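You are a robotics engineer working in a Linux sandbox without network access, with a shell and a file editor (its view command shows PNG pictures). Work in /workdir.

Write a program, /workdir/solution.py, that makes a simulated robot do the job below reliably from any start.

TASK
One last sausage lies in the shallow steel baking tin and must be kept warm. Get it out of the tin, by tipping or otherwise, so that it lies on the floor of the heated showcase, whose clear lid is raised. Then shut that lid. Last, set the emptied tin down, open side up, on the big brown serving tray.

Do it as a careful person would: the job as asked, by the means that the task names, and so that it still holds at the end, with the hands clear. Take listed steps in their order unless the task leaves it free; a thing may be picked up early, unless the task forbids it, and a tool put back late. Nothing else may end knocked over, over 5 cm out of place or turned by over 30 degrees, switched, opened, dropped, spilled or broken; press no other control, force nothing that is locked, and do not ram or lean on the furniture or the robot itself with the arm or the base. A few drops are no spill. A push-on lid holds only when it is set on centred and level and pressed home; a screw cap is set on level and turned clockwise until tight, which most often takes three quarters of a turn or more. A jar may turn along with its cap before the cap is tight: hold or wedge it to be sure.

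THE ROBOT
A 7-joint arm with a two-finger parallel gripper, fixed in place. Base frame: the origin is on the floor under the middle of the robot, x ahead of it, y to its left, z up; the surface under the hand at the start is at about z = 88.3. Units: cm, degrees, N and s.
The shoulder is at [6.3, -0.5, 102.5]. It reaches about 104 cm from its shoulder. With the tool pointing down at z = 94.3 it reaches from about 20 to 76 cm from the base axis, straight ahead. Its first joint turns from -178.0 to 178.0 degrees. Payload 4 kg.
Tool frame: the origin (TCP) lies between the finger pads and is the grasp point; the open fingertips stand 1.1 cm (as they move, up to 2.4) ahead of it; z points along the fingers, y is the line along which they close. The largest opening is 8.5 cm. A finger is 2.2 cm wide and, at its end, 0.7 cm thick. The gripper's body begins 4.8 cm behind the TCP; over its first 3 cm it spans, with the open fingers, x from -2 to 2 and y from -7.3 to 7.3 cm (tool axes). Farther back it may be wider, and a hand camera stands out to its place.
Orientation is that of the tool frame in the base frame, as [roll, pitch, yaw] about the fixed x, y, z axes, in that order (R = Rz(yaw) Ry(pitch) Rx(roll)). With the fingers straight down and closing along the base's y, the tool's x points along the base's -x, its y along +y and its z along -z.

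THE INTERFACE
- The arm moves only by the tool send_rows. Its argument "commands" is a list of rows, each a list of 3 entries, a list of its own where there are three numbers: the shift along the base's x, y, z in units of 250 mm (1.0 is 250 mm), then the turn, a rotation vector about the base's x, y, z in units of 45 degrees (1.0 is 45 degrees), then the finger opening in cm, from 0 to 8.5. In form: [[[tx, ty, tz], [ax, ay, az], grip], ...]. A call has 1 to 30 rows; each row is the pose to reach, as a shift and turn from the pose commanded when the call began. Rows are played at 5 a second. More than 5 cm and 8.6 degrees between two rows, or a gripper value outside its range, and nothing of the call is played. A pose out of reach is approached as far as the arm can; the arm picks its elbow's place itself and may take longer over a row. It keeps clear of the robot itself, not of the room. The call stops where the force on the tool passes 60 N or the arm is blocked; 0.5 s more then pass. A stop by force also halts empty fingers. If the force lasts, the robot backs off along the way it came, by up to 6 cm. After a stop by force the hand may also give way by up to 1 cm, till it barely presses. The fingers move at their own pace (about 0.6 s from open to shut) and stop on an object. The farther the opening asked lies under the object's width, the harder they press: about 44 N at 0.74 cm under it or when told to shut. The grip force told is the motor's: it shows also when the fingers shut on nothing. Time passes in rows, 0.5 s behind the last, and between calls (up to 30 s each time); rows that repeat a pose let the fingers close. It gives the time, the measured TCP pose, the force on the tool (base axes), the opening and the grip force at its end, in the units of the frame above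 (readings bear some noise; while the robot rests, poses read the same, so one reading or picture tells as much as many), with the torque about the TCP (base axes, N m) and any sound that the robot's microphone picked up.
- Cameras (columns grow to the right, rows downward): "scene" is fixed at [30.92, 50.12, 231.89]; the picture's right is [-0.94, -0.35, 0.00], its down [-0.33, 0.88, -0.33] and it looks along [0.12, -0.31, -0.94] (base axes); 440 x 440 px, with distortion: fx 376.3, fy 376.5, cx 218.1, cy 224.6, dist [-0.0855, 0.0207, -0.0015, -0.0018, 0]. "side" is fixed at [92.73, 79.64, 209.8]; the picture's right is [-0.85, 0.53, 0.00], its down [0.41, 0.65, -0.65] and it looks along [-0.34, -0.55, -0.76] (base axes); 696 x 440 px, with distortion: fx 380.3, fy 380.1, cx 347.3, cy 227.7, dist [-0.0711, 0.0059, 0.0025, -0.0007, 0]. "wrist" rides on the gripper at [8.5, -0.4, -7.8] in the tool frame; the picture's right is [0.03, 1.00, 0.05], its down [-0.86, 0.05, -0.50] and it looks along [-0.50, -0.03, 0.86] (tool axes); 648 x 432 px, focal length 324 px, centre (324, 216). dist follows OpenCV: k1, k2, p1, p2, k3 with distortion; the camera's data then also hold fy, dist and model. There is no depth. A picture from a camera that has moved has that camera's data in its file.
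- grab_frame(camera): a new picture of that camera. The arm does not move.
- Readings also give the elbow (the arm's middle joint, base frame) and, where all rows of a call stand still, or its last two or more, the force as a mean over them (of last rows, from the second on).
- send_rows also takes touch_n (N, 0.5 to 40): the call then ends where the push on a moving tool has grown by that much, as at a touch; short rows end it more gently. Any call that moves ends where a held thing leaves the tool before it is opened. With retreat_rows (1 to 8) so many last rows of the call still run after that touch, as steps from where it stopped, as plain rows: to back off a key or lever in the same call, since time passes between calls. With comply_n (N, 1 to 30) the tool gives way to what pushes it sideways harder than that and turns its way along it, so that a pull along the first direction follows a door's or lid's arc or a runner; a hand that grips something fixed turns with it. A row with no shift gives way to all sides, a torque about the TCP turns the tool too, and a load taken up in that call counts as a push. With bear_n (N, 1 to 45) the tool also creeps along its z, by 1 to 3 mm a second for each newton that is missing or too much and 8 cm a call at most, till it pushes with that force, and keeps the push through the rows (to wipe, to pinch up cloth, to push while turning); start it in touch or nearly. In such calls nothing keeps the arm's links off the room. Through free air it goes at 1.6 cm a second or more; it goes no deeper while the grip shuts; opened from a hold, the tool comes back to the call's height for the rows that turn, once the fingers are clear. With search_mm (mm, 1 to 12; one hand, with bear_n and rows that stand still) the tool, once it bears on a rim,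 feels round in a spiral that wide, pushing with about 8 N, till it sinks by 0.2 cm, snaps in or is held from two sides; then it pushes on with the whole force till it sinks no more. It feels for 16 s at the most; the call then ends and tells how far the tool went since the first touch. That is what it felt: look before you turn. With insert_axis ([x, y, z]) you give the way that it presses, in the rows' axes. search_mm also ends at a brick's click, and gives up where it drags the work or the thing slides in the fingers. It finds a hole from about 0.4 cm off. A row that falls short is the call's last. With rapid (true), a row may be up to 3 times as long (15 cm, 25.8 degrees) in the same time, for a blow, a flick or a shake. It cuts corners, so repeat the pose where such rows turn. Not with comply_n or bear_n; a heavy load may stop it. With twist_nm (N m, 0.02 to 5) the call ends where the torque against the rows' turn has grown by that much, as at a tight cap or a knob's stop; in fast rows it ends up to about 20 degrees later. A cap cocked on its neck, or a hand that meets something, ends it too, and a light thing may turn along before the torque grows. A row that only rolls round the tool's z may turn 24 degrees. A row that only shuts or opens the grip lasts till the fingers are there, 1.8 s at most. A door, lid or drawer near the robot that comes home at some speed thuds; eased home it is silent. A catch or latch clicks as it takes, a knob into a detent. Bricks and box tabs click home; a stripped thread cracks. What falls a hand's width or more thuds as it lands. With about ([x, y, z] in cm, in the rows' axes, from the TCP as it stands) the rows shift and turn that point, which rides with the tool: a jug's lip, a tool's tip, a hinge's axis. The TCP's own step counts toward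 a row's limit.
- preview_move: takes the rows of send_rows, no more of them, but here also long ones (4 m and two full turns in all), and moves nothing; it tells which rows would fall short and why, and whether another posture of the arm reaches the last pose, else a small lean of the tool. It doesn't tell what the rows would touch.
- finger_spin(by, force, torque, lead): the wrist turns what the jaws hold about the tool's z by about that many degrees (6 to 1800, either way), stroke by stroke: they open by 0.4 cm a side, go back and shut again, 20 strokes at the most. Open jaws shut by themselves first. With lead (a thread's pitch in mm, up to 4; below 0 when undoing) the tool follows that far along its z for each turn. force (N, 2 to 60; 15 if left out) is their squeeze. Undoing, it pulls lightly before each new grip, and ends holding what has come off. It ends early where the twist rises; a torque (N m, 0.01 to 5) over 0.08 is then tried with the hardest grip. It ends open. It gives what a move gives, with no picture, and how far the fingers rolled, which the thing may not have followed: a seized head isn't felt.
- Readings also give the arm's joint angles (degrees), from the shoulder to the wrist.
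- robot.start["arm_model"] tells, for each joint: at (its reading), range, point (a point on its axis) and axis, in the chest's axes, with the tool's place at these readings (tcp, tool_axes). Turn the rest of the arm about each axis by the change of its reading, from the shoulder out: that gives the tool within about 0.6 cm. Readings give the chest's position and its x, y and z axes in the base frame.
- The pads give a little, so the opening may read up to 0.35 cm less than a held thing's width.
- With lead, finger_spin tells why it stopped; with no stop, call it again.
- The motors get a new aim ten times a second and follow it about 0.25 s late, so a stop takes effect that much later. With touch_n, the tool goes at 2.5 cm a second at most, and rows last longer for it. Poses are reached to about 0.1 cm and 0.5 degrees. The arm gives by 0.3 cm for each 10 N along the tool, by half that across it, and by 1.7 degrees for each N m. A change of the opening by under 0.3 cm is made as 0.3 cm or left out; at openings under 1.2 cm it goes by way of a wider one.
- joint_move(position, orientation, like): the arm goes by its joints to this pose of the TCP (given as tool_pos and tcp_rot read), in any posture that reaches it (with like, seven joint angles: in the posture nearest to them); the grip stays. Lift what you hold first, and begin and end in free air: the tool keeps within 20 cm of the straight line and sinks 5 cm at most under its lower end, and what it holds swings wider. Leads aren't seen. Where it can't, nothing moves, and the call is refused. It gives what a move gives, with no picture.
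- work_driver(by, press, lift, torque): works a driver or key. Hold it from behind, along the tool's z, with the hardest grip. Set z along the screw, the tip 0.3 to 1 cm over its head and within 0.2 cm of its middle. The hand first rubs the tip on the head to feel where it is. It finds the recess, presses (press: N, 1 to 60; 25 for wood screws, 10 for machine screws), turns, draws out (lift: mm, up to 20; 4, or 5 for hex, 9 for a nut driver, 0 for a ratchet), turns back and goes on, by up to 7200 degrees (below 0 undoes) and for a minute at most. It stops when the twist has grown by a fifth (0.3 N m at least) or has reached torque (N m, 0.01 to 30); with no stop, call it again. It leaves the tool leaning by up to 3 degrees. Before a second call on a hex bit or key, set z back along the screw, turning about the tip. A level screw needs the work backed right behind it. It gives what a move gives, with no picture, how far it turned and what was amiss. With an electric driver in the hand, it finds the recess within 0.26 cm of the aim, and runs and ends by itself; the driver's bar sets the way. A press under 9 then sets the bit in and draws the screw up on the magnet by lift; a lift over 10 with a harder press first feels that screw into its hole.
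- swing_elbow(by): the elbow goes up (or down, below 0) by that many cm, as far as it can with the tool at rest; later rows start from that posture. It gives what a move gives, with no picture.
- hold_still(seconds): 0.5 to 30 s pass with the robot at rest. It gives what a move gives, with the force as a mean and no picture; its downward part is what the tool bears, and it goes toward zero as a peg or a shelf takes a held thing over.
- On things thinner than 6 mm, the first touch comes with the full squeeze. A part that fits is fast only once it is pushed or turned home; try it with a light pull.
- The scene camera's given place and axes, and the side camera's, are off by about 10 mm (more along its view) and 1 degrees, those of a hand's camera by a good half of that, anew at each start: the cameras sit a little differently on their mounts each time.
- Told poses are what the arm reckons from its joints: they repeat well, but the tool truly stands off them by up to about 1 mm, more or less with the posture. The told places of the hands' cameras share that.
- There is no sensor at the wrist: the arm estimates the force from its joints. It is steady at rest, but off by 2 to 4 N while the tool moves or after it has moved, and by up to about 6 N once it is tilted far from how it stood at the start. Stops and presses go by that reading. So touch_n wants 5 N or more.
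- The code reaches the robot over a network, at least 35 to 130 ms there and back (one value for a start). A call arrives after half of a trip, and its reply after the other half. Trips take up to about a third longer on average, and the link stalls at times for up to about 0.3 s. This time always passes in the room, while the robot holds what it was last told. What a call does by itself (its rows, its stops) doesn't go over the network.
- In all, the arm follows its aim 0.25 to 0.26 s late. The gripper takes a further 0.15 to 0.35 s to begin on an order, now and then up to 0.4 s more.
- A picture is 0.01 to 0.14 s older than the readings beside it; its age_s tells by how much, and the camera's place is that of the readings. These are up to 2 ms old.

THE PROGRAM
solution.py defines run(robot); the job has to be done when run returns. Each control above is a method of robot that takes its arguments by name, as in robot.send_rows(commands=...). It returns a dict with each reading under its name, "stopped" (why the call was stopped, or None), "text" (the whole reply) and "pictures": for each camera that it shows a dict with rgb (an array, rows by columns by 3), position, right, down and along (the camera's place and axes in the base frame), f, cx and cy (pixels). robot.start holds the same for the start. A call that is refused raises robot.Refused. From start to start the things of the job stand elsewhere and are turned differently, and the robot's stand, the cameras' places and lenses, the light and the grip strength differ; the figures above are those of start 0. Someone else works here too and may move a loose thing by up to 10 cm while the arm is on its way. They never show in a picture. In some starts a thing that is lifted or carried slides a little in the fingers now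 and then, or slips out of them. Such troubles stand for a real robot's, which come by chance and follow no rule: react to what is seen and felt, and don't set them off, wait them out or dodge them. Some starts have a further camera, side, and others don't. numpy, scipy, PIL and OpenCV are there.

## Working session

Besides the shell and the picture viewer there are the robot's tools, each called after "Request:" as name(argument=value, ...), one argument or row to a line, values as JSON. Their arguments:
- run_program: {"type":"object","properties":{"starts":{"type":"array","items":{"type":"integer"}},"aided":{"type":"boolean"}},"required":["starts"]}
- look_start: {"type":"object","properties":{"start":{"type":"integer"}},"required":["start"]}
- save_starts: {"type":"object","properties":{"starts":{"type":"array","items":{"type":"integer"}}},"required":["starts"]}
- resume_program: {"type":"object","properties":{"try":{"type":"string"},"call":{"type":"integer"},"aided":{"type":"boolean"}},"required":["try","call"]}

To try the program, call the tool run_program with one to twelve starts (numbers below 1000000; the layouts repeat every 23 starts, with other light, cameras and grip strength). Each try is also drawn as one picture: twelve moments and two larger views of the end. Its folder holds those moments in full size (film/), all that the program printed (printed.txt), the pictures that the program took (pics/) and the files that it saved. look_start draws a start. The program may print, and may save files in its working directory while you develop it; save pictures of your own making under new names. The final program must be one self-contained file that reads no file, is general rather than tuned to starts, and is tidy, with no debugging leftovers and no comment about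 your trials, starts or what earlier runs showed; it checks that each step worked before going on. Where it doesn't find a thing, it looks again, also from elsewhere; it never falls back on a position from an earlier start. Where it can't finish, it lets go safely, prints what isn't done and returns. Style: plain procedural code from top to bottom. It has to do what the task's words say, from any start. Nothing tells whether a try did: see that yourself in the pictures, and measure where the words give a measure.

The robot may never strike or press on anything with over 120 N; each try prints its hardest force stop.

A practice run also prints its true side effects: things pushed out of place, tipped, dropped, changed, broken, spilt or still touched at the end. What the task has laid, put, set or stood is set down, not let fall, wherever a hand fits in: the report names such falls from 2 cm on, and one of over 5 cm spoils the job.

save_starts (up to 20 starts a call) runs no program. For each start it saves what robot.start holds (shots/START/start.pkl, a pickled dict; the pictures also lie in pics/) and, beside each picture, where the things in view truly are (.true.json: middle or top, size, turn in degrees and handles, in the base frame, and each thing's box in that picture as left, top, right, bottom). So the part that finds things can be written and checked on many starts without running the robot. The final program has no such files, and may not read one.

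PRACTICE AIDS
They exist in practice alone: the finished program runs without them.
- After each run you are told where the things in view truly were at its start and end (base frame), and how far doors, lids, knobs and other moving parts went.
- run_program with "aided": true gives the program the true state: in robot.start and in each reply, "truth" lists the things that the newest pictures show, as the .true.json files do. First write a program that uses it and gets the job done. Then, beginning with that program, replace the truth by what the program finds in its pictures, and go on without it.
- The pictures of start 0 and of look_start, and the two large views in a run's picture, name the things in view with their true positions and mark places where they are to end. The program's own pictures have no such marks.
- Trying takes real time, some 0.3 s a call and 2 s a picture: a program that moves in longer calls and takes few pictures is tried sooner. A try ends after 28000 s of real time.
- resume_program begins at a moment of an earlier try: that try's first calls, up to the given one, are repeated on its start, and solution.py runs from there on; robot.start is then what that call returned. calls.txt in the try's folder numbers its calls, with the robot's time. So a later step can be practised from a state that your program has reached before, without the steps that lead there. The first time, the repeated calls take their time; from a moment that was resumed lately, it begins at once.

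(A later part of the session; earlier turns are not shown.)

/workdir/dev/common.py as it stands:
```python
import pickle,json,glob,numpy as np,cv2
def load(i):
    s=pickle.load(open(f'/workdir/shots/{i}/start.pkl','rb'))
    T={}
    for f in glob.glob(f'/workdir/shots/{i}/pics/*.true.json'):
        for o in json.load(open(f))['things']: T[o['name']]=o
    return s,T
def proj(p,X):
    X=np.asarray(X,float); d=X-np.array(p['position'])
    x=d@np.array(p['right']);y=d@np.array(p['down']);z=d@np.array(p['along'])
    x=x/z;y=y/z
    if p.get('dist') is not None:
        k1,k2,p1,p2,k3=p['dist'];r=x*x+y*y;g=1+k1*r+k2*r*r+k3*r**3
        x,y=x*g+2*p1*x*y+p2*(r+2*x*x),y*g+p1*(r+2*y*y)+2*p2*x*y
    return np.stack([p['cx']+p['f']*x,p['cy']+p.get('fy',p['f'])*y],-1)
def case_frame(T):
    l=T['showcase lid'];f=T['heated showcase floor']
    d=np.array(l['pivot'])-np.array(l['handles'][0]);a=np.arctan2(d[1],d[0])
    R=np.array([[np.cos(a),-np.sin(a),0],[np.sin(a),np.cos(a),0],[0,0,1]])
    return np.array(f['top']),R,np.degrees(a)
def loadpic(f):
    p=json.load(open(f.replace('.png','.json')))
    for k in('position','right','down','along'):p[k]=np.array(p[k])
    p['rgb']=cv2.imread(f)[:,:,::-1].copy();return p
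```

```bash
cd /workdir/dev && sed -n '300,$p' src/4_steps.py
```

```text
def find_tray(job):
    for spot in spots_to_search(job, job.tray[:3]):
        tray, score = search(TRAY, [look_at(job, spot, 48)], [*spot[:2], job.counter, 0, 0, 0, 1.03],
                             [20, 20, 0, 0, 0, 95, 0.12])
        if score > 0.35:
            job.tray = tray
            return
    raise Setback("the serving tray is not in sight")


def find_tin(job):
    """Look for the tin; the bowl's place is brought up to date from the same picture."""
    for spot in spots_to_search(job, job.tin_spot):
        picture = look_at(job, spot, 32)
        bowl, score = search(BOWL, [picture], [*spot[:2], job.counter, 0, 0, 0, 1], [35, 35, 0, 0, 0, 0, 0.08])
        if score > 0.45:
            job.bowl = bowl[:3]
        if (tin := tin_in(job, picture, spot)) is not None:
            job.tin_spot = tin[:3]
            return tin
    raise Setback("the tin is not in sight")


def tin_from_near(job, tin):
    """The tin's fit from close above, once two pictures in a row agree on it."""
    for distance in (24, 27, 22, 30, 24, 27):
        before, tin = tin, tin_in(job, look_at(job, tin[:3], distance), tin[:3])
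        if tin is None:
            tin = find_tin(job)
        if (abs(to_own(tin, before[:3])[:2]) < [0.55, 1]).all():
            job.tin_spot = tin[:3]
            return tin
    raise Setback("the tin does not lie still")


def room_on_tray(job, tin):
    """How far the tin's bottom keeps from the tray's raised border; below 0 it is not within it."""
    bottom = to_base(tin, rounded_rim((TIN_HALF - 0.5) * tin[6], 2.2, 0))
    return -from_rectangle(to_own(job.tray, bottom), (TRAY_HALF - TRAY_BORDER) * job.tray[6]).max()


def from_bowl(job, tins):
    """For fits of the tin, how far it keeps from the bowl as seen from above."""
    if job.bowl is None:
        return np.full(len(tins), np.inf)
    bowl = about_upright(-tins[:, 5]).apply(job.bowl - tins[:, :3])
    return from_rectangle(bowl, TIN_HALF * tins[:, 6:]) - BOWL_RADIUS


def from_case(job, points):
    """How far points lie from the showcase's base, as seen from above."""
    low, high = CASE_BOXES[0]
    return from_rectangle(to_own(job.case, points) - (low + high) / 2, (high - low)[:2] / 2)


def tippings(job, tin, slides):
    """For each slide, fits of the tin as it is drawn by its wall at -x, tipped up in stages and lifted.

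    The opposite edge stays just over the surface, which bears it as long as the fingers cannot.
    A slide tells that edge's way: the draw, then the shift (x, y) and the turn while the tin tips.
    Also gives that edge's ends and middle at each stage.
    """
    half, reach = (TIN_HALF - 0.5) * tin[6]
    shares = np.array([0, 0, 1 / 3, 2 / 3, 1, 1])
    x, y, yaw = slides.T[1:, :, None] * shares
    x[:, 1:] -= slides[:, :1]
    low = tin[:3] + np.stack([half + x, y, TIN_LIFTS + 0 * x], -1) @ turn(z=tin[5]).T
    inward = about_upright(tin[5] + yaw.ravel()).apply([1, 0, 0]).reshape(low.shape)
    tilts = np.radians(job.tilt * shares)[:, None]
    fits = np.tile(tin, (*yaw.shape, 1))
    fits[..., :3] = low + half * (np.sin(tilts) * UP - np.cos(tilts) * inward)
    fits[..., 4], fits[..., 5] = job.tilt * shares, tin[5] + yaw
    return fits, low + np.multiply.outer([-reach, 0, reach], np.cross(UP, inward))


def tippings_on_counter(job, tin, upward):
    """Tippings with their drawbacks in which the low edge is only drawn, never pushed, over the counter."""
    ways = [(2.5, 0.5), (2.5, 5), (0, 1.5)] if upward else [(0, 1.5), (0, 5), (0, 9)]
    slides = np.array([(*way, y, yaw) for way, y, yaw in product(ways, (0, -4, 4), (0, -15, 15, -30, 30))])
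    drawbacks = abs(slides) @ [-0.5, 1 / 10, 1 / 8, 1 / 25] + 1.25 * upward
    slides[:, 1] = (slides[:, 1] + 0.25 * abs(slides[:, 3])) * (-1 if upward else 1)
    return [pair for side in (0, 180)
            for pair in zip(tippings(job, tin + [0, 0, 0, 0, 0, side, 0], slides)[0], drawbacks)]


def tippings_on_tray(job, tin):
    """Tippings with their drawbacks that lay the tin within the tray without pushing at its border."""
    outward = turn(z=bearing(job, job.tray[:3]))[:, 0]
    slides = np.array(list(product([0], range(0, -19, -6), (0, -5, 5), range(-75, 76, 15))))
    found = []
    for end, skew, nearer in product((0, 180), (0, -10, 10), (0, 1.2, 2.4)):
        middle = job.tray[:3] + TRAY_FLOOR * UP - nearer * outward
        place = np.array([*middle, 0, 0, job.tray[5] + end + skew, tin[6]])
        if (room := room_on_tray(job, place)) > 0.9:
            fits, low_edge = tippings(job, place, slides)
            out = from_rectangle(to_own(job.tray, low_edge), (TRAY_HALF - TRAY_BORDER) * job.tray[6])
            out = np.maximum(0, out + 0.5)
            good = (np.diff(out) >= 0).all((0, 2)) & (out[1, :, -1] == 0)
            drawbacks = abs(slides) @ [0, 1 / 15, 1 / 15, 1 / 30] + out.max((0, 2)) / 4 - room / 2.5
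            found += zip(fits[good], drawbacks[good])
    return found


def resting_places(job, tin):
    """Some free fits on the counter where the tin can rest for a change of grip."""
    front = np.clip(to_own(job.case, tin[:3])[0] - 1.5, -38, -35)
    spots = to_base(job.case, RANDOM.uniform((front, 5, -FLOOR_HEIGHT), (-10, 60, -FLOOR_HEIGHT), (4000, 3)))
    fits = np.array([[*spot, 0, 0, RANDOM.uniform(0, 180), tin[6]] for spot in spots])
    rims = placed(TIN, fits)[:, :3].reshape(len(fits), -1, 3)
    from_tray = from_rectangle(to_own(job.tray, rims), TRAY_HALF * job.tray[6])
    return fits[(np.minimum(from_case(job, rims), from_tray).min(1) > 2) & (from_bowl(job, fits) > 2.5)][:50]


def pinch(fits, lean, roll, sway):
    """For fits of the tin, poses that pinch the middle of its wall at -x, right down to the foot."""
    tip = np.array([0.62 - TIN_HALF[0] * fits[0, 6], 0, 0.2 + 1.1 * abs(np.sin(np.radians(sway)))])
    p, R = backed((tip, hand(0, lean, roll, sway)), fingertip(0))
    turns = Rotation.from_euler("xyz", fits[:, 3:6], degrees=True).as_matrix()
    return list(zip(fits[:, :3] + turns @ p, turns @ R))


def best_tippings(job, candidates, grips):
    """For each grip (roll, sway) that can do one of the tippings, the best of them."""
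    candidates = [(fits, drawback) for fits, drawback in candidates if tin_keeps_clear(job, fits)]
    best = {}
    for grip in grips if candidates else ():
        stages = np.array([fits for fits, _ in candidates])
        tilted, options = pinch(np.vstack(stages[:, 2:]), TIN_WALL_LEAN, *grip), []
        for lean in (TIN_WALL_LEAN, 10):
            flat = pinch(np.vstack(stages[:, :2]), lean, *grip)
            for k, (fits, drawback) in enumerate(candidates):
                poses = [raised(flat[2 * k], 3), *flat[2 * k:2 * k + 2], *tilted[4 * k:4 * k + 4]]
                drawback += (TIN_WALL_LEAN - lean) / 20 + (grip[1] / 60) ** 2
                options.append(SimpleNamespace(fits=fits, poses=poses, drawback=drawback))
        if option := roomiest(job, options, hand_balls(2.4), 0.5):
            best[grip] = option
    return best


def tin_keeps_clear(job, fits):
    """Whether the tin keeps off the showcase and the bowl through the fits, or at least gets no nearer."""
    rims = placed(TIN, fits)[:, :3].reshape(len(fits), -1, 3)
    gaps = from_case(job, rims)
    if job.bowl is not None:
        gaps = np.minimum(gaps, from_cylinder(rims, job.bowl, BOWL_RADIUS, job.counter + BOWL_HEIGHT + 2))
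    return gaps.min() >= min(1.3, gaps[0].min())


def legs(lifts, landings):
    """Pairs of a lift and a landing with the same grip, the best first."""
    pairs = [SimpleNamespace(up=lifts[grip], down=landings[grip],
                             drawback=lifts[grip].drawback + landings[grip].drawback)
             for grip in lifts if grip in landings]
    return sorted(pairs, key=lambda leg: leg.drawback)


def tin_way(job, leg):
    """A course that carries the tilted tin low over the counter, and how far it passes from the bowl.

    It is sought on a grid of the tin's place along the showcase's axes and of its turn.
    """
    def at(cells):
        x, y, yaw = ((cells - first) * spacing).T
        shift, turned = np.column_stack([x, y, 0 * x]) @ axes.T, about_upright(yaw)
        tcp = start[:3] + shift + turned.apply(ends[0, :3] - start[:3])
        return (start + np.column_stack([shift, np.outer(yaw, [0, 0, 1, 0])]),
                np.column_stack([tcp, turned.apply(ends[0, 3:])[:, :2], ends[0, 5] + yaw]))

    start, axes = leg.up.fits[-1], turn(z=job.case[5])
    ends = course_of(job, [leg.up.poses[-1], leg.down.poses[-1]])
    span = np.array([*((leg.down.fits[-1] - start)[:3] @ axes)[:2], ends[1, 5] - ends[0, 5]])
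    spacing, margin = np.array([2, 2, 9]), np.array([6, 6, 9])
    count = np.round(span / spacing).astype(int)
    first, shape = margin + np.maximum(0, -count), 2 * margin + abs(count) + 1
    fits, course = at(np.indices(shape).reshape(3, -1).T)
    p, R = leg.up.poses[-1]
    sag = turn(*TIN_SAG * pose_of(start)[1][:, 1])
    balls = np.vstack([hand_balls(0.5), in_tool((p, sag.T @ R), tin_balls(start))])
    lack = np.concatenate([shortfall(job, ends, part, balls, 3, 1.5) for part in np.array_split(course, 30)])
    over_edge = min(-37, to_own(job.case, start[:3])[0]) - to_own(job.case, fits[:, :3])[:, 0]
    costs = (5 * lack ** 2 + 1000 * np.maximum(0, lack - 0.8) + np.maximum(0, over_edge) ** 2
             + 0.5 * np.maximum(0, 1.5 - from_bowl(job, fits)) ** 2)
    chain = cheapest_chain(costs.reshape(shape), first, first + count)
    fits, course = at(gaussian_filter1d(chain.astype(float), 1, axis=0))
    course = np.vstack([ends[0], course[1:-1], ends[1]])
    if not passable(job, course, balls):
        raise Setback("found no free way for the tin")
    return course, from_bowl(job, fits).min()


def best_leg(job, candidates):
    """Of the most promising legs, the best one that the arm can follow from where it is, or None."""
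    best = None
    for leg in sorted(candidates, key=lambda leg: leg.drawback)[:10]:
        if best is None or leg.drawback < best.drawback - 0.5:
            with suppress(Setback):
                leg.way, beside_bowl = tin_way(job, leg)
                up, down = course_of(job, leg.up.poses), course_of(job, leg.down.poses[::-1])
                leg.approach = free_way(job, leg.up.poses[0], hand_balls(job.gap))
                awkward = strain(job, np.vstack([leg.approach, up, leg.way, down]))
                leg.drawback += 2.5 * max(0, -1 - beside_bowl) + 2 * awkward
                if awkward < 1 and (best is None or leg.drawback < best.drawback):
                    best = leg
    return best


def next_leg(job, tin, rests):
    """The leg that brings the tin to the tray or, where one grip will not do, to a place for another."""
    lifts = best_tippings(job, tippings_on_counter(job, tin, True), GRIPS)
    landings = best_tippings(job, tippings_on_tray(job, tin), GRIPS)
    direct = best_leg(job, legs(lifts, landings))
    if direct and direct.drawback < 8 + 10 * rests:
        return direct
    detours = []
    for place in resting_places(job, tin):
        for onward in legs(best_tippings(job, tippings_on_counter(job, place, True), landings), landings)[:1]:
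            for leg in legs(lifts, best_tippings(job, tippings_on_counter(job, place, False), lifts))[:1]:
                leg.drawback += onward.drawback
                detours.append(leg)
    return min(filter(None, (direct, best_leg(job, detours))), key=lambda leg: leg.drawback, default=None)


def tin_plan(job, tin, rests):
    """The next leg. The weaker the grip, the steeper the tin is to hang, as far as the arm can do that."""
    safe = np.degrees(np.arccos(np.clip(job.strength / (TIN_LEVEL_GRIP * tin[6] ** 2), 0.53, 0.8)))
    for job.tilt in np.arange(safe, 12, -8):
        if leg := next_leg(job, tin, rests):
            return leg
    raise Setback("no grip on the tin reaches the tray")


def pick_tin(job, tin, rests):
    """Pinch the tin's wall where it is at the last moment. Gives the leg to go from there."""
    for _ in range(3):
        tin = tin_from_near(job, tin)
        leg = tin_plan(job, tin, rests)
        job.opening = 2.6
        go(job, leg.approach, 4)
        if still_there(TIN_SEEN, snapshot(job), tin):
            break
    for step, narrower in ((0.4, 1.25), (0.2, 0)):
        if not feel(job, (leg.up.poses[1][0][2] - 2.6 - job.p[2]) * UP, step=step):
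            raise Setback("the fingers found nothing under the tin's wall")
        set_fingers(job, narrower, rows=6)
    for _ in range(3):
        if job.squeeze < 0.9 * job.strength:
            set_fingers(job, 1.25)
            set_fingers(job, 0, rows=6)
    take(job, tin[:3], tin_balls(tin))
    if not holding(job) or job.gap > 1:
        raise Setback("the fingers missed the tin's wall")
    return leg


def set_tin_down(job, leg):
    """Ease the held tin off the counter, tip it up, carry it hanging, and lay it down, its low edge first."""
    up, down = course_of(job, [(job.p, job.R), *leg.up.poses[1:]]), course_of(job, leg.down.poses[:0:-1])
    try:
        for course, step in ((up[:2], 0.3), (up[1:3], 0.6), (up[2:], 1.2), (leg.way, 2), (down, 1.5)):
            go(job, course, step)
            if not holding(job):
                raise Setback("the tin slipped out")
        feel(job, -2.8 * UP, force=8, step=0.25)
    finally:
        job.tin_spot = surface_under(job, job.p + job.R @ job.held.middle)
    job.set_down = holding(job) and job.p[2] < leg.down.poses[1][0][2]
    release(job)
    move(job, backed((job.p, job.R), 2), leg.down.poses[0], step=1.2)


def put_tin_on_tray(job):
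    if job.strength is None:
        set_fingers(job, 0, rows=7)
        job.strength = job.squeeze
    for rests in range(4):
        if not job.set_down or np.linalg.norm(job.tin_spot - job.tray[:3]) > 6:
            straighten_arm(job)
        find_tray(job)
        tin = find_tin(job)
        if room_on_tray(job, tin) > 0 and (job.set_down or job.setbacks > 3):
            return
        set_tin_down(job, pick_tin(job, tin, rests))
    raise Setback("the tin is not within the tray")


# ---------------------------------------------------------------- the job

def attempt(job, step):
    """Do a step, anew after each setback. Tells whether it worked in the end."""
    job.set_down = False
    for job.setbacks in range(7):
        try:
            step(job)
            return True
        except (Setback, job.robot.Refused) as setback:
            print(f"{step.__name__}: {setback}")
            let_go(job)
    return False


def run(robot):
    arm, chest = robot.start["arm_model"], np.array(robot.start["chest position"])
    job = SimpleNamespace(
        robot=robot, arm=arm, chest=chest, shoulder=chest + [*arm["point"][0][:2], 0],
        opening=8.5, strength=None, mount=np.zeros(6), counter=COUNTER_ABOUT, setbacks=0, held=None,
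        case=None, lid=55, tray=None, bowl=None, sausage_spot=None, tin_spot=None, set_down=False)
    note(job, robot.start)
    tasks = [(put_sausage_in, "laying the sausage in the showcase"), (shut_lid, "shutting the lid"),
             (put_tin_on_tray, "setting the tin on the serving tray")]
    if attempt(job, draw_back) and attempt(job, survey):
        while tasks and attempt(job, tasks[0][0]):
            tasks.pop(0)
        attempt(job, straighten_arm)
    print("Not done: " + ", ".join(name for _, name in tasks) + "." if tasks else "The job is done.")
```

```bash
cd /workdir/dev && cat src/2_vision.py src/9_debug.py
```

```text
# ---------------------------------------------------------------- pictures

def camera_axes(picture):
    return np.array([picture["right"], picture["down"], picture["along"]], float).T


def remounted(picture, error):
    """The picture with its camera shifted and turned by error, in the camera's own axes."""
    axes = camera_axes(picture)
    right, down, along = (axes @ turn(*error[3:])).T
    return dict(picture, position=picture["position"] + axes @ error[:3], right=right, down=down, along=along)


def project(picture, points):
    """Pixels and depths of points."""
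    x, y, depth = ((points - picture["position"]) @ camera_axes(picture)).T
    x, y = x / np.maximum(depth, 1), y / np.maximum(depth, 1)
    if picture.get("dist") is not None:
        k1, k2, p1, p2, k3 = picture["dist"]
        r = np.minimum(x * x + y * y, 2)
        gain = 1 + r * (k1 + r * (k2 + r * k3))
        x, y = (x * gain + 2 * p1 * x * y + p2 * (r + 2 * x * x),
                y * gain + 2 * p2 * x * y + p1 * (r + 2 * y * y))
    fx, fy = picture["f"], picture.get("fy") or picture["f"]
    return np.stack([picture["cx"] + fx * x, picture["cy"] + fy * y], -1), depth


def rays(picture, columns, rows):
    """Lines of sight of the hand camera's pixels."""
    x, y = (columns - picture["cx"]) / picture["f"], (rows - picture["cy"]) / picture["f"]
    return unit(np.stack([x, y, np.ones_like(x)], -1) @ camera_axes(picture).T)


def in_view(picture, pixels, depth):
    height, width = picture["rgb"].shape[:2]
    seen = (depth > 3) & (pixels > 2).all(1) & (pixels < [width - 3, height - 3]).all(1)
    if "hidden" in picture:
        columns, rows = np.where(seen, pixels.T, 0).astype(int)
        seen &= ~picture["hidden"][rows, columns]
    return seen


def hidden_by(picture, pose, balls):
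    """Mask of the pixels that balls, given in tool axes, cover."""
    height, width = picture["rgb"].shape[:2]
    rows, columns = np.mgrid[0:height:3, 0:width:3]
    centres = balls[:, :3] @ pose[1].T + pose[0] - picture["position"]
    ahead = np.maximum(rays(picture, columns, rows) @ centres.T, 0)
    covered = ((centres ** 2).sum(1) - ahead ** 2 < (balls[:, 3] + 0.5) ** 2).any(-1)
    return cv2.resize(covered.astype(np.uint8), (width, height)) > 0


def snapshot(job):
    """A picture of the hand camera, corrected for its mount, with the fingers masked."""
    picture = remounted(job.robot.grab_frame(camera="wrist")["pictures"]["wrist"], job.mount)
    picture["hidden"] = hidden_by(picture, (job.p, job.R), finger_balls(job.gap))
    return picture


def placed(outline, fits):
    """The outline's rows in the base frame, for one fit after the other."""
    fits = np.atleast_2d(fits)
    back = Rotation.from_euler("xyz", fits[:, 3:6], degrees=True).inv().as_matrix()
    rows = np.tile(outline, (len(fits), 1, 1))
    rows[..., :3] = outline[:, :3] @ back * fits[:, 6, None, None] + fits[:, None, :3]
    rows[..., 3:6] = outline[:, 3:6] @ back
    return rows.reshape(-1, 8)


def drawn(picture, rows):
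    """Pixels of placed rows, their normals to the left, and which of them are in view."""
    pixels, depth = project(picture, rows[:, :3])
    along = unit(project(picture, rows[:, :3] + 0.1 * rows[:, 3:6])[0] - pixels)
    normals = along[:, ::-1] * [1, -1]
    pixels = pixels + normals * (rows[:, 6] * picture["f"] / np.maximum(depth, 1))[:, None]
    return pixels, normals, in_view(picture, pixels, depth)


def edge_maps(picture, reach):
    """How clear an edge lies within reach of each pixel: 16 sided directions, then 8 plain ones."""
    grey = cv2.GaussianBlur(np.log(picture["rgb"].astype(np.float32).mean(2) + 25), (0, 0), 1.0)
    gx, gy = cv2.Sobel(grey, -1, 1, 0) / 8, cv2.Sobel(grey, -1, 0, 1) / 8
    maps = []
    for angle in np.arange(16) * np.pi / 8:
        c, s = np.float32([np.cos(angle), np.sin(angle)])
        strength = np.maximum(0, gx * c + gy * s - 1.5 * abs(gy * c - gx * s)) ** 2
        maps.append(strength / (strength + 0.022 ** 2))
    maps += [np.maximum(maps[k], maps[k + 8]) for k in range(8)]
    disc = cv2.getStructuringElement(cv2.MORPH_ELLIPSE, (2 * reach + 1,) * 2)
    maps = [cv2.GaussianBlur(cv2.dilate(m, disc), (0, 0), 0.5 * reach + 0.3) for m in maps]
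    return np.array([m - 0.7 * cv2.blur(m, (8 * reach + 21,) * 2) for m in maps])


def agreement(outline, pictures, fits, slack):
    """For each fit, how well the pictures show the outline to within slack: 0 not at all, 1 fully."""
    total, count = np.zeros(len(fits)), np.zeros(len(fits))
    for picture in pictures:
        distance = np.linalg.norm(placed(outline, fits[0])[:, :3].mean(0) - picture["position"])
        maps = edge_maps(picture, int(min(12, 0.6 * slack * picture["f"] / distance)))
        for start in range(0, len(fits), 1000):
            part = slice(start, start + 1000)
            rows = placed(outline, fits[part])
            pixels, normals, seen = drawn(picture, rows)
            direction = np.round(np.arctan2(normals[:, 1], normals[:, 0]) * 8 / np.pi).astype(int)
            layer = np.where(rows[:, 7] > 0, direction % 16, 16 + direction % 8)
            u, v = np.where(seen, pixels.T, 0).round().astype(int)
            total[part] += (maps[layer, v, u] * seen).reshape(-1, len(outline)).mean(1)
            count[part] += seen.reshape(-1, len(outline)).mean(1)
    return total / np.maximum(count + 0.2, 1.1)


def search(outline, pictures, middle, span, allowed=None, budget=30000):
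    """The best fit within middle +- span, from coarse to fine, and its agreement."""
    middle, span = np.array(middle, float), np.array(span, float)
    size = np.sqrt((outline[:, :3] ** 2).sum(1).mean())
    step = np.array([1, 1, 1, 57 / size, 57 / size, 57 / size, 1 / size])
    slack = 0.3
    while (cells := np.prod(np.maximum(1, 2 * span / (step * slack)))) > budget:
        slack *= 1.2
    fits = middle + span * RANDOM.uniform(-1, 1, (int(min(budget, 200 + 4 * cells)), 7))
    keep = 300
    while True:
        if allowed:
            fits = fits[allowed(fits)]
        if not len(fits):
            return middle, 0.0
        scores = agreement(outline, pictures, fits, slack)
        fits = fits[np.argsort(-scores)]
        if slack < 0.15:
            return fits[0], scores.max()
        distinct = np.unique(np.round(fits / (1.5 * step * slack)), axis=0, return_index=True)[1]
        fits = fits[np.sort(distinct)][:keep]
        nearby = np.repeat(fits, 15, 0) + 0.45 * step * slack * RANDOM.normal(size=(15 * len(fits), 7))
        fits = np.clip(np.vstack([fits, nearby]), middle - span, middle + span)
        slack, keep = 0.65 * slack, max(40, int(0.6 * keep))


def nearest_edges(picture, rows, reach):
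    """For placed sided rows, the strongest edge within reach pixels across each."""
    grey = cv2.GaussianBlur(picture["rgb"].astype(np.float32).mean(2), (0, 0), 0.8)
    pixels, normals, seen = drawn(picture, rows)
    offsets = np.arange(-reach - 1, reach + 1.01, 0.25)
    line = pixels[:, None] + normals[:, None] * offsets[:, None]
    profile = map_coordinates(grey, [line[..., 1], line[..., 0]], order=1, mode="nearest")
    rise = profile[:, 8:] - profile[:, :-8]
    best = rise.argmax(1)
    seen &= (rise.max(1) > 4) & (best > 0) & (best < rise.shape[1] - 1)
    return pixels + normals * offsets[best + 4, None], normals, seen


def fit_case_and_mount(pictures, case):
    """The showcase's exact fit and the error of the hand camera's mount, from several views."""
    def unpack(x):
        return case + [*x[6:9], 0, 0, x[9], 0], x[:6]

    def views(x):
        fit, error = unpack(x)
        return [(remounted(picture, error), placed(CASE_SHARP, fit)) for picture in pictures]

    def misses(x):
        off = np.concatenate([((drawn(*view)[0] - pixels) * normals).sum(1)[seen]
                              for view, (pixels, normals, seen) in zip(views(x), edges)])
        return np.r_[np.sign(off) * np.sqrt(np.log1p((4 * off / reach) ** 2)), x[:6] / 0.6, x[6:] / 3]

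    x = np.zeros(10)
    for reach in (16, 10, 6, 4, 3, 3):
        edges = [nearest_edges(*view, reach) for view in views(x)]
        x = least_squares(misses, x, max_nfev=15).x
    return unpack(x)


def sausage_in(job, picture):
    """The red patch of a sausage's size and shape in a picture of the hand camera, or None."""
    rgb = cv2.GaussianBlur(picture["rgb"].astype(np.float32), (0, 0), 1.0) + 8
    pale = ~picture["hidden"] & (rgb.min(2) > 0.7 * rgb.max(2)) & (rgb.min(2) > 60)
    if pale.any():
        rgb /= np.median(rgb[pale], axis=0)
    red = (rgb[..., 0] > 0.46 * rgb.sum(2)) & ~picture["hidden"]
    red = cv2.morphologyEx(red.astype(np.uint8), cv2.MORPH_OPEN, np.ones((3, 3), np.uint8))
    count, labels, stats, _ = cv2.connectedComponentsWithStats(red)
    found = []
    for label in 1 + np.flatnonzero(stats[1:, cv2.CC_STAT_AREA] > 60):
        patch = labels == label
        rows, columns = np.nonzero(patch)
        sight = rays(picture, columns, rows)
        if sight[:, 2].max() > -0.3:
            continue
        for inside, surface in ((True, job.case[2]), (False, job.counter + 0.2)):
            points = picture["position"] + sight * ((surface + 1.1 - picture["position"][2]) / sight[:, 2:])
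            if in_case(job, points.mean(0)):
                break
        spread, axes = np.linalg.eigh(np.cov(points[:, :2].T))
        width, length = np.sqrt(12 * spread)
        ring = (cv2.dilate(patch.astype(np.uint8), np.ones((17, 17), np.uint8)) > 0) & ~patch
        on_grey = (rgb[ring][:, 0] < 0.39 * rgb[ring].sum(1)).mean()
        oddness = abs(length - 9.1) / 3.2 + abs(width - 2.1) / 1.4 + 2 * max(0, 0.85 - on_grey)
        if oddness < 1 and np.linalg.norm(points.mean(0) - job.shoulder) < 100:
            found.append(SimpleNamespace(middle=points.mean(0), width=width, inside=inside, oddness=oddness,
                                         heading=np.degrees(np.arctan2(axes[1, 1], axes[0, 1]))))
    return min(found, key=lambda sausage: sausage.oddness, default=None)


def tin_in(job, picture, spot):
    """The tin's fit near the spot, or None. It lies beside the showcase; its floor is plain and not dark."""
    grey = cv2.GaussianBlur(picture["rgb"][..., 1].astype(np.float32), (0, 0), 1.5)
    contrast = cv2.morphologyEx(np.log(grey + 25), cv2.MORPH_GRADIENT, np.ones((13, 13), np.uint8))
    unlike = (contrast > 0.2) | (grey < 0.24 * np.percentile(grey, 85))

    def possible(fits):
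        pixels, depth = project(picture, placed(TIN_FLOOR, fits)[:, :3])
        seen = in_view(picture, pixels, depth).reshape(len(fits), -1)
        columns, rows = np.where(seen.ravel(), pixels.T, 0).astype(int)
        plain = (seen & unlike[rows, columns].reshape(seen.shape)).sum(1) < 0.15 * seen.sum(1)
        beside = from_case(job, placed(TIN[::3], fits)[:, :3]).reshape(len(fits), -1).min(1) > -1
        return plain & beside & (to_own(job.case, fits[:, :3])[:, 0] > COUNTER_FRONT)

    height = job.counter
    for _ in range(2):
        tin, score = search(TIN_SEEN, [picture], [*spot[:2], height, 0, 0, 0, job.tray[6]],
                            [16, 16, 0, 0, 0, 95, 0.025], possible)
        if height > job.counter or (abs(to_own(job.tray, tin[:3])[:2]) > TRAY_HALF * job.tray[6]).any():
            break
        height += TRAY_FLOOR
    return tin if score > 0.2 else None


def still_there(outline, picture, fit):
    """Whether the picture shows the thing as well at its known place as anywhere round it."""
    here = search(outline, [picture], fit, [0.5, 0.5, 0.3, 0, 0, 1.5, 0])[1]
    return here > max(0.08, 0.85 * search(outline, [picture], fit, [11, 11, 0, 0, 0, 20, 0], budget=8000)[1])




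import time as _time
np.set_printoptions(precision=2, suppress=True, linewidth=200)
_T = {}
_LOG = []
_last = {}
def _log(*a):
    with open("log.txt", "a") as f:
        print("t%.0f" % _last.get("clock", 0), *a, file=f)
def _wrap(name, after):
    inner = globals()[name]
    def outer(*a, **k):
        t = _time.time()
        try:
            r = inner(*a, **k)
        except Exception as e:
            _log(name, "RAISED", repr(e)[:150]); raise
        s = after(r, *a, **k)
        if s is not None: _log(name, s, "(%.0fs)" % (_time.time() - t))
        return r
    outer.__name__ = name
    globals()[name] = outer
def _truth(r):
    for o in r.get("truth") or []: _T[o["name"]] = o
def _t(n):
    o = _T.get(n)
    if not o: return ""
    return " TRUE %s" % o["now"] if "now" in o else " TRUE %s yaw %s tilt %s" % (o["centre"], o["yaw"], o["tilt"])
def _note(r, job, reply):
    _last.update(reply); _truth(reply)
    for l in reply["text"].split("\n"):
        if "sound" in l or "hear" in l: _log("SOUND", l)
def _state(job):
    return "p %s gap %.2f %.1fN F %s q %s" % (job.p, job.gap, job.squeeze, _last["wrist_force"], np.round(job.joints).astype(int))
_wrap("note", _note)
_names = {id(CASE_WHOLE): "case", id(CASE_SHARP): "case2", id(LID): "showcase lid", id(TIN_SEEN): "baking tray", id(TRAY): "serving tray", id(BOWL): "bowl"}
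_wrap("search", lambda r, o, *a, **k: "%s %s %.2f%s" % (_names.get(id(o)), r[0], r[1], _t(_names.get(id(o)))))
_wrap("fit_case_and_mount", lambda r, *a: "%s %s %s" % (*r, _T.get("heated showcase floor", {}).get("top", "")))
_wrap("sausage_in", lambda r, *a: r and "%s w%.2f h%.0f o%.2f %s%s" % (r.middle, r.width, r.heading, r.oddness, r.inside, _t("sausage")))
_wrap("follow", lambda r, job, c, *a, **k: "%s -> %s | %s | %s" % (k or "", c[-1].round(1), _state(job), (r or "")[:60]))
_wrap("set_fingers", lambda r, job, o, *a, **k: "%.2f %s" % (o, _state(job)) if o < 8 else None)
_wrap("close_gently", lambda r, job, o: _state(job))
def _grip(t):
    return min(product((20, 10), (90, -90), range(-50, 51, 10)), key=lambda g: abs(pinch(t.fits, *g)[0][1] - t.poses[0][1]).sum())
_wrap("tin_way", lambda r, job, plan: setattr(plan, "beside", r[1]))
_wrap("tin_plan", lambda r, job, tin, n: "N %.0f tilt %.0f grip %s %s bowl %.1f d %.1f room %.1f %s" % (job.strength, job.tilt, _grip(r.up), _grip(r.down)[0], r.beside, r.drawback, room_on_tray(job, r.down.fits[0]), r.down.fits[0]))
_wrap("still_there", lambda r, *a: r)
_PICS = []
def _snap(r, job):
    import pickle
    _PICS.append(dict({k: v for k, v in r.items() if k not in ("rgb", "hidden")}, tool=(job.p, job.R, job.gap), truth=dict(_T),
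                      job={k: v for k, v in vars(job).items() if k != "robot"}))
    pickle.dump(_PICS, open("snaps.pkl", "wb"))
    return len(_PICS)
_wrap("snapshot", _snap)
for _n in ("survey", "put_sausage_in", "shut_lid", "put_tin_on_tray"): _wrap(_n, lambda r, job: "==== DONE")
_run = run
class _Robot:
    def __init__(s, r): s.r = r
    def __getattr__(s, n): return getattr(s.r, n)
    def grab_frame(s, **k):
        r = s.r.grab_frame(**k); _truth(r); return r
def run(robot):
    _run(_Robot(robot))
```

```bash
cd /workdir/dev && cat p8.py ed.py lg.sh g1.py
```

```text
# offline: whole tin phase with a fake robot that follows the min-norm IK
from p4 import *
import snaps as sn, ik
class Fake:
    class Refused(Exception): pass
    def __init__(s,q): s.q=np.array(q,float);s.Q=[];s.gap=8.5
    def reply(s):
        p,R=ik.fk(s.q)[:2];return {'tool_pos':p,'tcp_rot':Rotation.from_matrix(R).as_euler('xyz',degrees=True),'finger_gap':s.gap,'grasp_force':20,'joint angles':s.q}
    def send_rows(s,commands,**k):
        p,R=ik.fk(s.q)[:2];Q=ik.track(s.q,[(p+25*np.array(c[0]),turn(*45*np.array(c[1]))@R) for c in commands]);s.Q+=list(Q);s.q=Q[-1];s.gap=commands[-1][2];return s.reply()
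    def joint_move(s,position,orientation,like):
        s.q=ik.track(like,[(np.array(position),Rotation.from_euler('xyz',orientation,degrees=True).as_matrix())]*3)[-1];return s.reply()
sn.snapshot=lambda job:None
def setup(i):
    job,tin0=mk(i);job.arm=ik.AM;job.chest=np.array([0,0,102.49]);job.held=None;job.opening=8.5
    job.robot=Fake([job.case[5]+25,-13,0,93,0,100,0]);note(job,job.robot.reply());return job,tin0
from p4 import _grip
if __name__=='__main__':
  for i in (range(int(sys.argv[1]),23,2) if len(sys.argv)<5 else map(int,sys.argv[4].split(','))):
    for k in range(int(sys.argv[2])):
        job,tin0=setup(i);job.strength=float(sys.argv[3]);t0=time.time()
        tin=shifted(job,tin0) if k else tin0;l='%d'%i
        for n in range(3):
          try:
            straighten_arm(job);look_at(job,job.tray[:3],48);look_at(job,tin[:3],32);look_at(job,tin[:3],20)
            leg=tin_plan(job,tin,n);job.opening=2.6;job.robot.Q=[]
            l+=' | t%.0f %s%s:%.0f d%.0f'%(job.tilt,'F' if leg.up.fits[0,5]!=tin[5] else '',_grip(leg.up)[1:],leg.beside,leg.drawback)
            if hasattr(leg,'approach'): go(job,leg.approach,4)
            else: travel(job,raised(leg.up.poses[0],3.7))
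            move(job,*leg.up.poses,step=1.5);go(job,leg.way,2);move(job,*leg.down.poses[-2:0:-1],step=1.5)
            Q=np.array(job.robot.Q);l+=' %s j6>%.0f'%(abs(Q).max(0)[[0,2,4,6]].astype(int),Q[:,5].min())
            move(job, backed((job.p, job.R), 1),leg.down.poses[0], step=1.2)
            tin=leg.down.fits[0]-[0,0,1.3,0,0,0,0]
            if room_on_tray(job,tin)>0:break
          except Setback as e: l+=' FAIL %s %s'%(e,np.round(job.joints));break
        print(' '.join(l.split()),'%.0fs'%(time.time()-t0),flush=True)
import re
def sub(f,a,b):
    s=open('/workdir/dev/src/'+f).read();assert s.count(a)==1,(f,a,s.count(a));open('/workdir/dev/src/'+f,'w').write(s.replace(a,b))
def subdef(f,name,b):
    s=open('/workdir/dev/src/'+f).read();m=re.search(r'^def %s\(.*?(?=^def |^# ---|\Z)'%name,s,re.S|re.M);open('/workdir/dev/src/'+f,'w').write(s[:m.start()]+(b.strip('\n')+'\n\n\n' if b else '')+s[m.end():])
H,V,M,S,D='1_head.py','2_vision.py','3_motion.py','4_steps.py','9_debug.py'
#!/bin/sh
# usage: lg.sh run from_pattern [grep pattern]
sed -n "/$2/,\$p" /workdir/runs/$1/log.txt | sed 's/  */ /g; s/stopped in row \([0-9]*\): the force.*(/TOUCH \1 (/; s/ ([0-9]*s*)*$//; s/ 0\. 0\. / /' | grep -v "roomiest {'drawback" | grep -E "${3:-.}" | cut -c1-210
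import re,glob,sys
for pat in sys.argv[1:]:
  for f in sorted(glob.glob('/workdir/runs/%s*/log.txt'%pat)):
    out=None;on=False
    for l in open(f):
        l=' '.join(l.split())
        if 'tin_plan' in l and 'RAISED' not in l:
            head=f.split('/')[-2][9:]+' '+l.split()[0]+' '+l.split('tin_plan ')[1].split(' bowl')[0]+' s'+l.split(']')[0].split()[-1]
        if 'set_fingers 0.00' in l and 'head' in dir() and head: out=head+' z%s:'%re.search(r'([\d.]+) ?\] gap',l)[1];head=None
        if out and ('follow' in l or 'set_fingers 0' in l):
            m=re.search(r'gap (\S+) (\S+)N',l);out+=' %s/%.0f'%(m[1],float(m[2]))
            if 'stopped' in l or 'short' in l or "'touch_n': 8" in l:
                print(out,'SLIP' if 'left the' in l else 'FORCE' if 'passed' in l else 'SHORT' if 'short' in l else '',(re.findall(r'row \d+',l) or [''])[0]);out=None
```

```bash
cd /workdir/dev && cat p4.py; ls ../runs | tail -30; ls ../shots | head -50; ./lg.sh 040_start95 "shut_lid ==" "tin_plan|RAISED|stopped|TOUCH|left" | head -70
```

```text
from snaps import *
from common import load,case_frame
import time
B=pickle.load(open('bowls.pkl','rb'));rng=np.random.default_rng(int(sys.argv[1]))
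def mk(i):
    s,T=load(i);o,C,a=case_frame(T)
    job=SimpleNamespace(case=np.array([*o,0,0,a,1]),counter=o[2]-8.5,shoulder=np.array([6,0,102.5]),lid=0,setbacks=0)
    t=T['baking tray'];y=T['serving tray'];job.bowl=to_base(job.case,(*B[i],-8.5))
    job.tray=np.array([*y['centre'][:2],job.counter,0,0,y['yaw']+90,y['size'][0]/40.3])
    return job,np.array([*t['centre'][:2],job.counter,0,0,t['yaw']+90,t['size'][0]/30.7])
_tw=tin_way
import snaps as _sn
def _tw2(job,plan):
    r=_tw(job,plan);plan.beside=r[1];return r
_sn.tin_way=_tw2
def _grip(t):
    return min(product((20, 10), (90, -90), range(-50, 51, 10)), key=lambda g: abs(pinch(t.fits, *g)[0][1] - t.poses[0][1]).sum())
def shifted(job,tin):
    while 1:
        t=tin+[*(turn(z=rng.uniform(0,360))[:,0]*rng.uniform(4,10)),0,0,rng.normal()*3,0]
        b=tin_balls(t)[:,:3];c=to_own(job.case,b)
        if to_own(job.case,t[:3])[0]>-41 and not((c[:,0]>-21.2)&(c[:,1]<31.2)).any() and np.linalg.norm((b-job.bowl)[:,:2],axis=1).min()>6.6: return t
if __name__=='__main__':
  ims=[]
  for i in range(int(sys.argv[1]),23,2):
    job,tin0=mk(i);job.tilt=float(sys.argv[3]);l='%d'%i;t0=time.time()
    for k in range(int(sys.argv[2])):
        tin=shifted(job,tin0) if k else tin0;l+=' |'
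        im=np.zeros((330,330,3),np.uint8);f=lambda X:(np.array([300,90])-3*to_own(job.case,X)[...,1::-1]).astype(np.int32)
        for leg in range(3):
            try: plan=tin_plan(job,tin,leg)
            except Setback: l+=' NONE%s'%to_own(job.case,tin[:3])[:2].round();break
            l+=' %s%s:%.0f d%.0f'%('F' if plan.up.fits[0,5]!=tin[5] else '',_grip(plan.up),plan.beside,plan.drawback);tin=plan.down.fits[0]-[0,0,1.3,0,0,0,0]
            p,R=poses_of(plan.way);b=in_tool(plan.up.poses[-1],tin_balls(plan.up.fits[-1]))[:,:3]@R.transpose(0,2,1)+p[:,None]
            for x in b[::3]: cv2.polylines(im,[f(x)],True,(200*leg,160,0))
            cv2.polylines(im,[f(p)],False,(0,0,255),2)
            if room_on_tray(job,tin)>0:break
        cv2.circle(im,tuple(map(int,f(job.bowl))),20,(255,255,255),2);cv2.rectangle(im,(207,15),(400,153),(255,255,255),2);cv2.circle(im,tuple(map(int,f(job.shoulder))),5,(0,0,255),2);cv2.polylines(im,[f(placed(TRAY,job.tray)[:,:3])],True,(255,255,255))
        if k==0: cv2.imwrite('out/w%02d.png'%i,im)
    print(l,'%.0fs'%(time.time()-t0),flush=True)
030_start81
030_start82
030_start84
030_start86
030_start88
031_start79
032_start79
033_start79
034_start79
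035_start73
036_start79
037_start84
038_start73
039_start84
040_start72
040_start88
040_start89
040_start90
040_start91
040_start92
040_start93
040_start94
040_start95
040_start96
040_start97
040_start98
041_start92
042_start92
043_start92
044_start92
0
1
10
11
12
13
14
15
16
17
18
19
2
20
21
22
23
24
25
26
27
28
29
3
30
31
4
5
6
7
8
9
t161 tin_plan N 20 tilt 58 grip (10, -90, -10) 10 bowl 2.3 d 14.2 room -58.3 [ 36.25 -18.39 89.81 143.9 1.04]
t190 follow {'touch_n': 6} -> [ 29.4 -1.2 89.9 -10.2 -9.7 88.7] | p [29.41 -1.25 90.9 ] gap 2.62 0.3N F [0.2, 1.6, 0.2] q [ 28 -3 15 142 22 36 58] | TOUCH 14
t194 follow {'touch_n': 6} -> [ 29.4 -1.2 89.9 -10.1 -9.6 88.4] | p [29.39 -1.22 90.91] gap 1.28 0.1N F [-0.7, 2.2, 0.4] q [ 28 -3 15 142 22 36 58] | TOUCH 3
t199 follow -> [ 33.8 -3. 110.9 -19.7 33.7 107.8] | p [28.6 -1.84 94.66] gap 0.48 24.9N F [-5.4, 3.0, 1.8] q [ 28 -7 16 135 17 50 67] | TOUCH 4
t199 put_tin_on_tray RAISED Setback('TOUCH 4 (the readings are from after the stop); the commanded pose is now the measur
t202 follow {'touch_n': 6} -> [ 28. -1.8 88.5 -10.4 -7.9 88.5] | p [27.92 -1.72 90.96] gap 0.64 26.7N F [-0.9, 2.5, 0.0] q [ 27 -5 14 143 22 38 59] | TOUCH 2
t223 tin_way RAISED Setback('found no free way for the tin')
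t223 tin_way RAISED Setback('found no free way for the tin')
t223 tin_plan N 20 tilt 58 grip (10, -90, -10) 10 bowl 1.6 d 14.9 room -56.4 [ 36.33 -15.32 89.81 152.88 1.05]
t255 follow {'touch_n': 6} -> [28.3 -1.6 89.9 -9.8 -9.9 88.9] | p [28.34 -1.65 90.9 ] gap 2.62 0.4N F [1.3, 0.5, 2.3] q [ 26 -5 13 143 22 36 59] | TOUCH 14
t258 follow {'touch_n': 6} -> [28.2 -1.7 89.9 -9.8 -9.4 89.1] | p [28.23 -1.69 90.91] gap 1.31 1.0N F [-1.3, 0.2, 1.3] q [ 26 -5 14 143 22 36 60] | TOUCH 2
t268 put_tin_on_tray RAISED Setback('the arm fell short')
t276 follow {'touch_n': 6} -> [ 27.9 -1.6 88.5 -9.9 -10.4 88.2] | p [27.81 -1.59 91.02] gap 0.61 26.2N F [-2.2, 2.2, -0.4] q [-39 -8 -44 143 10 33 74] | TOUCH 3
t300 tin_way RAISED Setback('found no free way for the tin')
t300 tin_way RAISED Setback('found no free way for the tin')
t300 tin_way RAISED Setback('found no free way for the tin')
t300 tin_way RAISED Setback('found no free way for the tin')
t300 tin_way RAISED Setback('found no free way for the tin')
t300 tin_plan N 20 tilt 58 grip (10, -90, -10) 10 bowl 1.5 d 15.0 room -57.5 [ 36.76 -17.24 89.81 155.9 1.04]
t335 follow {'touch_n': 6} -> [ 28.3 -1.3 89.9 -10.3 -9.7 88.3] | p [28.31 -1.4 90.91] gap 2.62 0.5N F [-0.4, 0.7, 0.3] q [ 36 -5 21 143 24 37 55] | TOUCH 14
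t338 follow {'touch_n': 6} -> [ 28.1 -1.4 89.9 -10.1 -9.6 88.3] | p [28.11 -1.35 90.9 ] gap 1.28 0.0N F [0.4, 1.0, -0.2] q [ 36 -6 21 144 24 37 55] | TOUCH 3
t363 follow {'touch_n': 8} -> [ 44.1 -20.9 89.7 13.2 5. -115.1] | p [ 44.09 -20.95 91.24] gap 0.58 25.4N F [3.6, -1.2, -1.1] q [-10 37 40 90 -29 76 -57] | TOUCH 9
t386 tin_way RAISED Setback('found no free way for the tin')
t386 tin_way RAISED Setback('found no free way for the tin')
t386 tin_way RAISED Setback('found no free way for the tin')
t386 tin_way RAISED Setback('found no free way for the tin')
t386 tin_way RAISED Setback('found no free way for the tin')
t386 tin_way RAISED Setback('found no free way for the tin')
t386 tin_plan N 20 tilt 58 grip (20, -90, -40) 20 bowl 15.0 d 8.8 room -56.1 [ 37.13 -15.76 89.81 150.27 1.05]
t424 follow {'touch_n': 6} -> [ 43.6 -22. 89.8 43.9 -1.4 -121.5] | p [ 43.6 -22.04 91.33] gap 2.59 0.1N F [2.1, -1.0, -0.1] q [-32 50 35 77 -45 103 -48] | TOUCH 13
t428 follow {'touch_n': 6} -> [ 43.6 -22. 89.8 43.9 -1.4 -121.5] | p [ 43.66 -22.11 91.1 ] gap 1.22 0.0N F [3.3, -1.9, 0.3] q [-32 51 35 77 -45 103 -48] | TOUCH 4
t446 follow {'touch_n': 8} -> [ 43.7 -21.4 89.6 43.4 -6.1 -126.9] | p [ 43.7 -21.29 91.08] gap 0.38 23.4N F [5.3, 0.0, -2.1] q [-32 48 34 82 -47 99 -51] | TOUCH 9
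t469 tin_way RAISED Setback('found no free way for the tin')
t469 tin_way RAISED Setback('found no free way for the tin')
t469 tin_way RAISED Setback('found no free way for the tin')
t469 tin_way RAISED Setback('found no free way for the tin')
t469 tin_way RAISED Setback('found no free way for the tin')
t469 tin_way RAISED Setback('found no free way for the tin')
t469 tin_plan N 20 tilt 58 grip (10, -90, -20) 10 bowl 15.3 d 9.5 room -57.3 [ 36.49 -17.02 89.81 146.55 1.05]
t507 follow {'touch_n': 6} -> [ 43.5 -20.2 90. 21.8 -1.5 -121.4] | p [ 43.44 -20.26 91.19] gap 2.59 0.2N F [3.0, 0.5, -0.4] q [-14 37 43 94 -39 80 -52] | TOUCH 14
t511 follow {'touch_n': 6} -> [ 43.5 -20.2 90. 21.8 -1.4 -121.5] | p [ 43.46 -20.26 91.17] gap 1.25 0.1N F [3.8, 0.5, -0.2] q [-14 38 43 93 -39 80 -52] | TOUCH 3
t527 follow {'touch_n': 8} -> [ 42.9 -22.2 89.9 22.4 -2.4 -125.7] | p [ 42.92 -22.3 91.33] gap 0.58 25.1N F [3.3, 0.0, 0.4] q [-18 39 43 91 -39 82 -54] | TOUCH 10
t552 tin_way RAISED Setback('found no free way for the tin')
t552 tin_way RAISED Setback('found no free way for the tin')
t552 tin_way RAISED Setback('found no free way for the tin')
t552 tin_way RAISED Setback('found no free way for the tin')
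t552 tin_way RAISED Setback('found no free way for the tin')
t552 tin_way RAISED Setback('found no free way for the tin')
t552 tin_way RAISED Setback('found no free way for the tin')
t552 tin_way RAISED Setback('found no free way for the tin')
t552 tin_way RAISED Setback('found no free way for the tin')
t552 tin_way RAISED Setback('found no free way for the tin')
t552 tin_way RAISED Setback('found no free way for the tin')
t552 tin_way RAISED Setback('found no free way for the tin')
t552 tin_plan N 20 tilt 58 grip (10, -90, 20) 10 bowl 15.5 d 12.4 room -47.8 [ 36.68 -8.28 89.81 200.9 1.04]
t591 tin_way RAISED Setback('found no free way for the tin')
t591 tin_way RAISED Setback('found no free way for the tin')
t591 tin_way RAISED Setback('found no free way for the tin')
t591 tin_way RAISED Setback('found no free way for the tin')
t591 tin_way RAISED Setback('found no free way for the tin')
t591 tin_plan N 20 tilt 58 grip (10, -90, -30) 10 bowl 14.0 d 10.2 room -54.6 [ 37.47 -13.93 89.81 156.22 1.05]
t629 follow {'touch_n': 6} -> [ 42.3 -22.3 90. 30.5 -8.8 -125.4] | p [ 42.43 -22.31 91. ] gap 2.56 0.5N F [1.6, -0.4, -1.9] q [-16 48 60 93 -54 96 -37] | TOUCH 14
t632 follow {'touch_n': 6} -> [ 42.5 -22.4 90. 30.3 -9.1 -125.4] | p [ 42.48 -22.4 91.16] gap 1.28 0.2N F [1.8, -0.2, -0.8] q [-16 47 60 93 -54 96 -37] | TOUCH 3
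t649 follow {'touch_n': 8} -> [ 44.5 -18.4 89.8 31.2 -3.2 -117.2] | p [ 44.51 -18.37 91.29] gap 0.58 25.7N F [3.5, 1.3, 0.1] q [-10 49 61 91 -53 99 -36] | TOUCH 9
t652 put_tin_on_tray RAISED Setback('the tin is not within the tray')
t675 tin_way RAISED Setback('found no free way for the tin')
t675 tin_way RAISED Setback('found no free way for the tin')
t675 tin_way RAISED Setback('found no free way for the tin')
t675 tin_way RAISED Setback('found no free way for the tin')
t675 tin_way RAISED Setback('found no free way for the tin')
```

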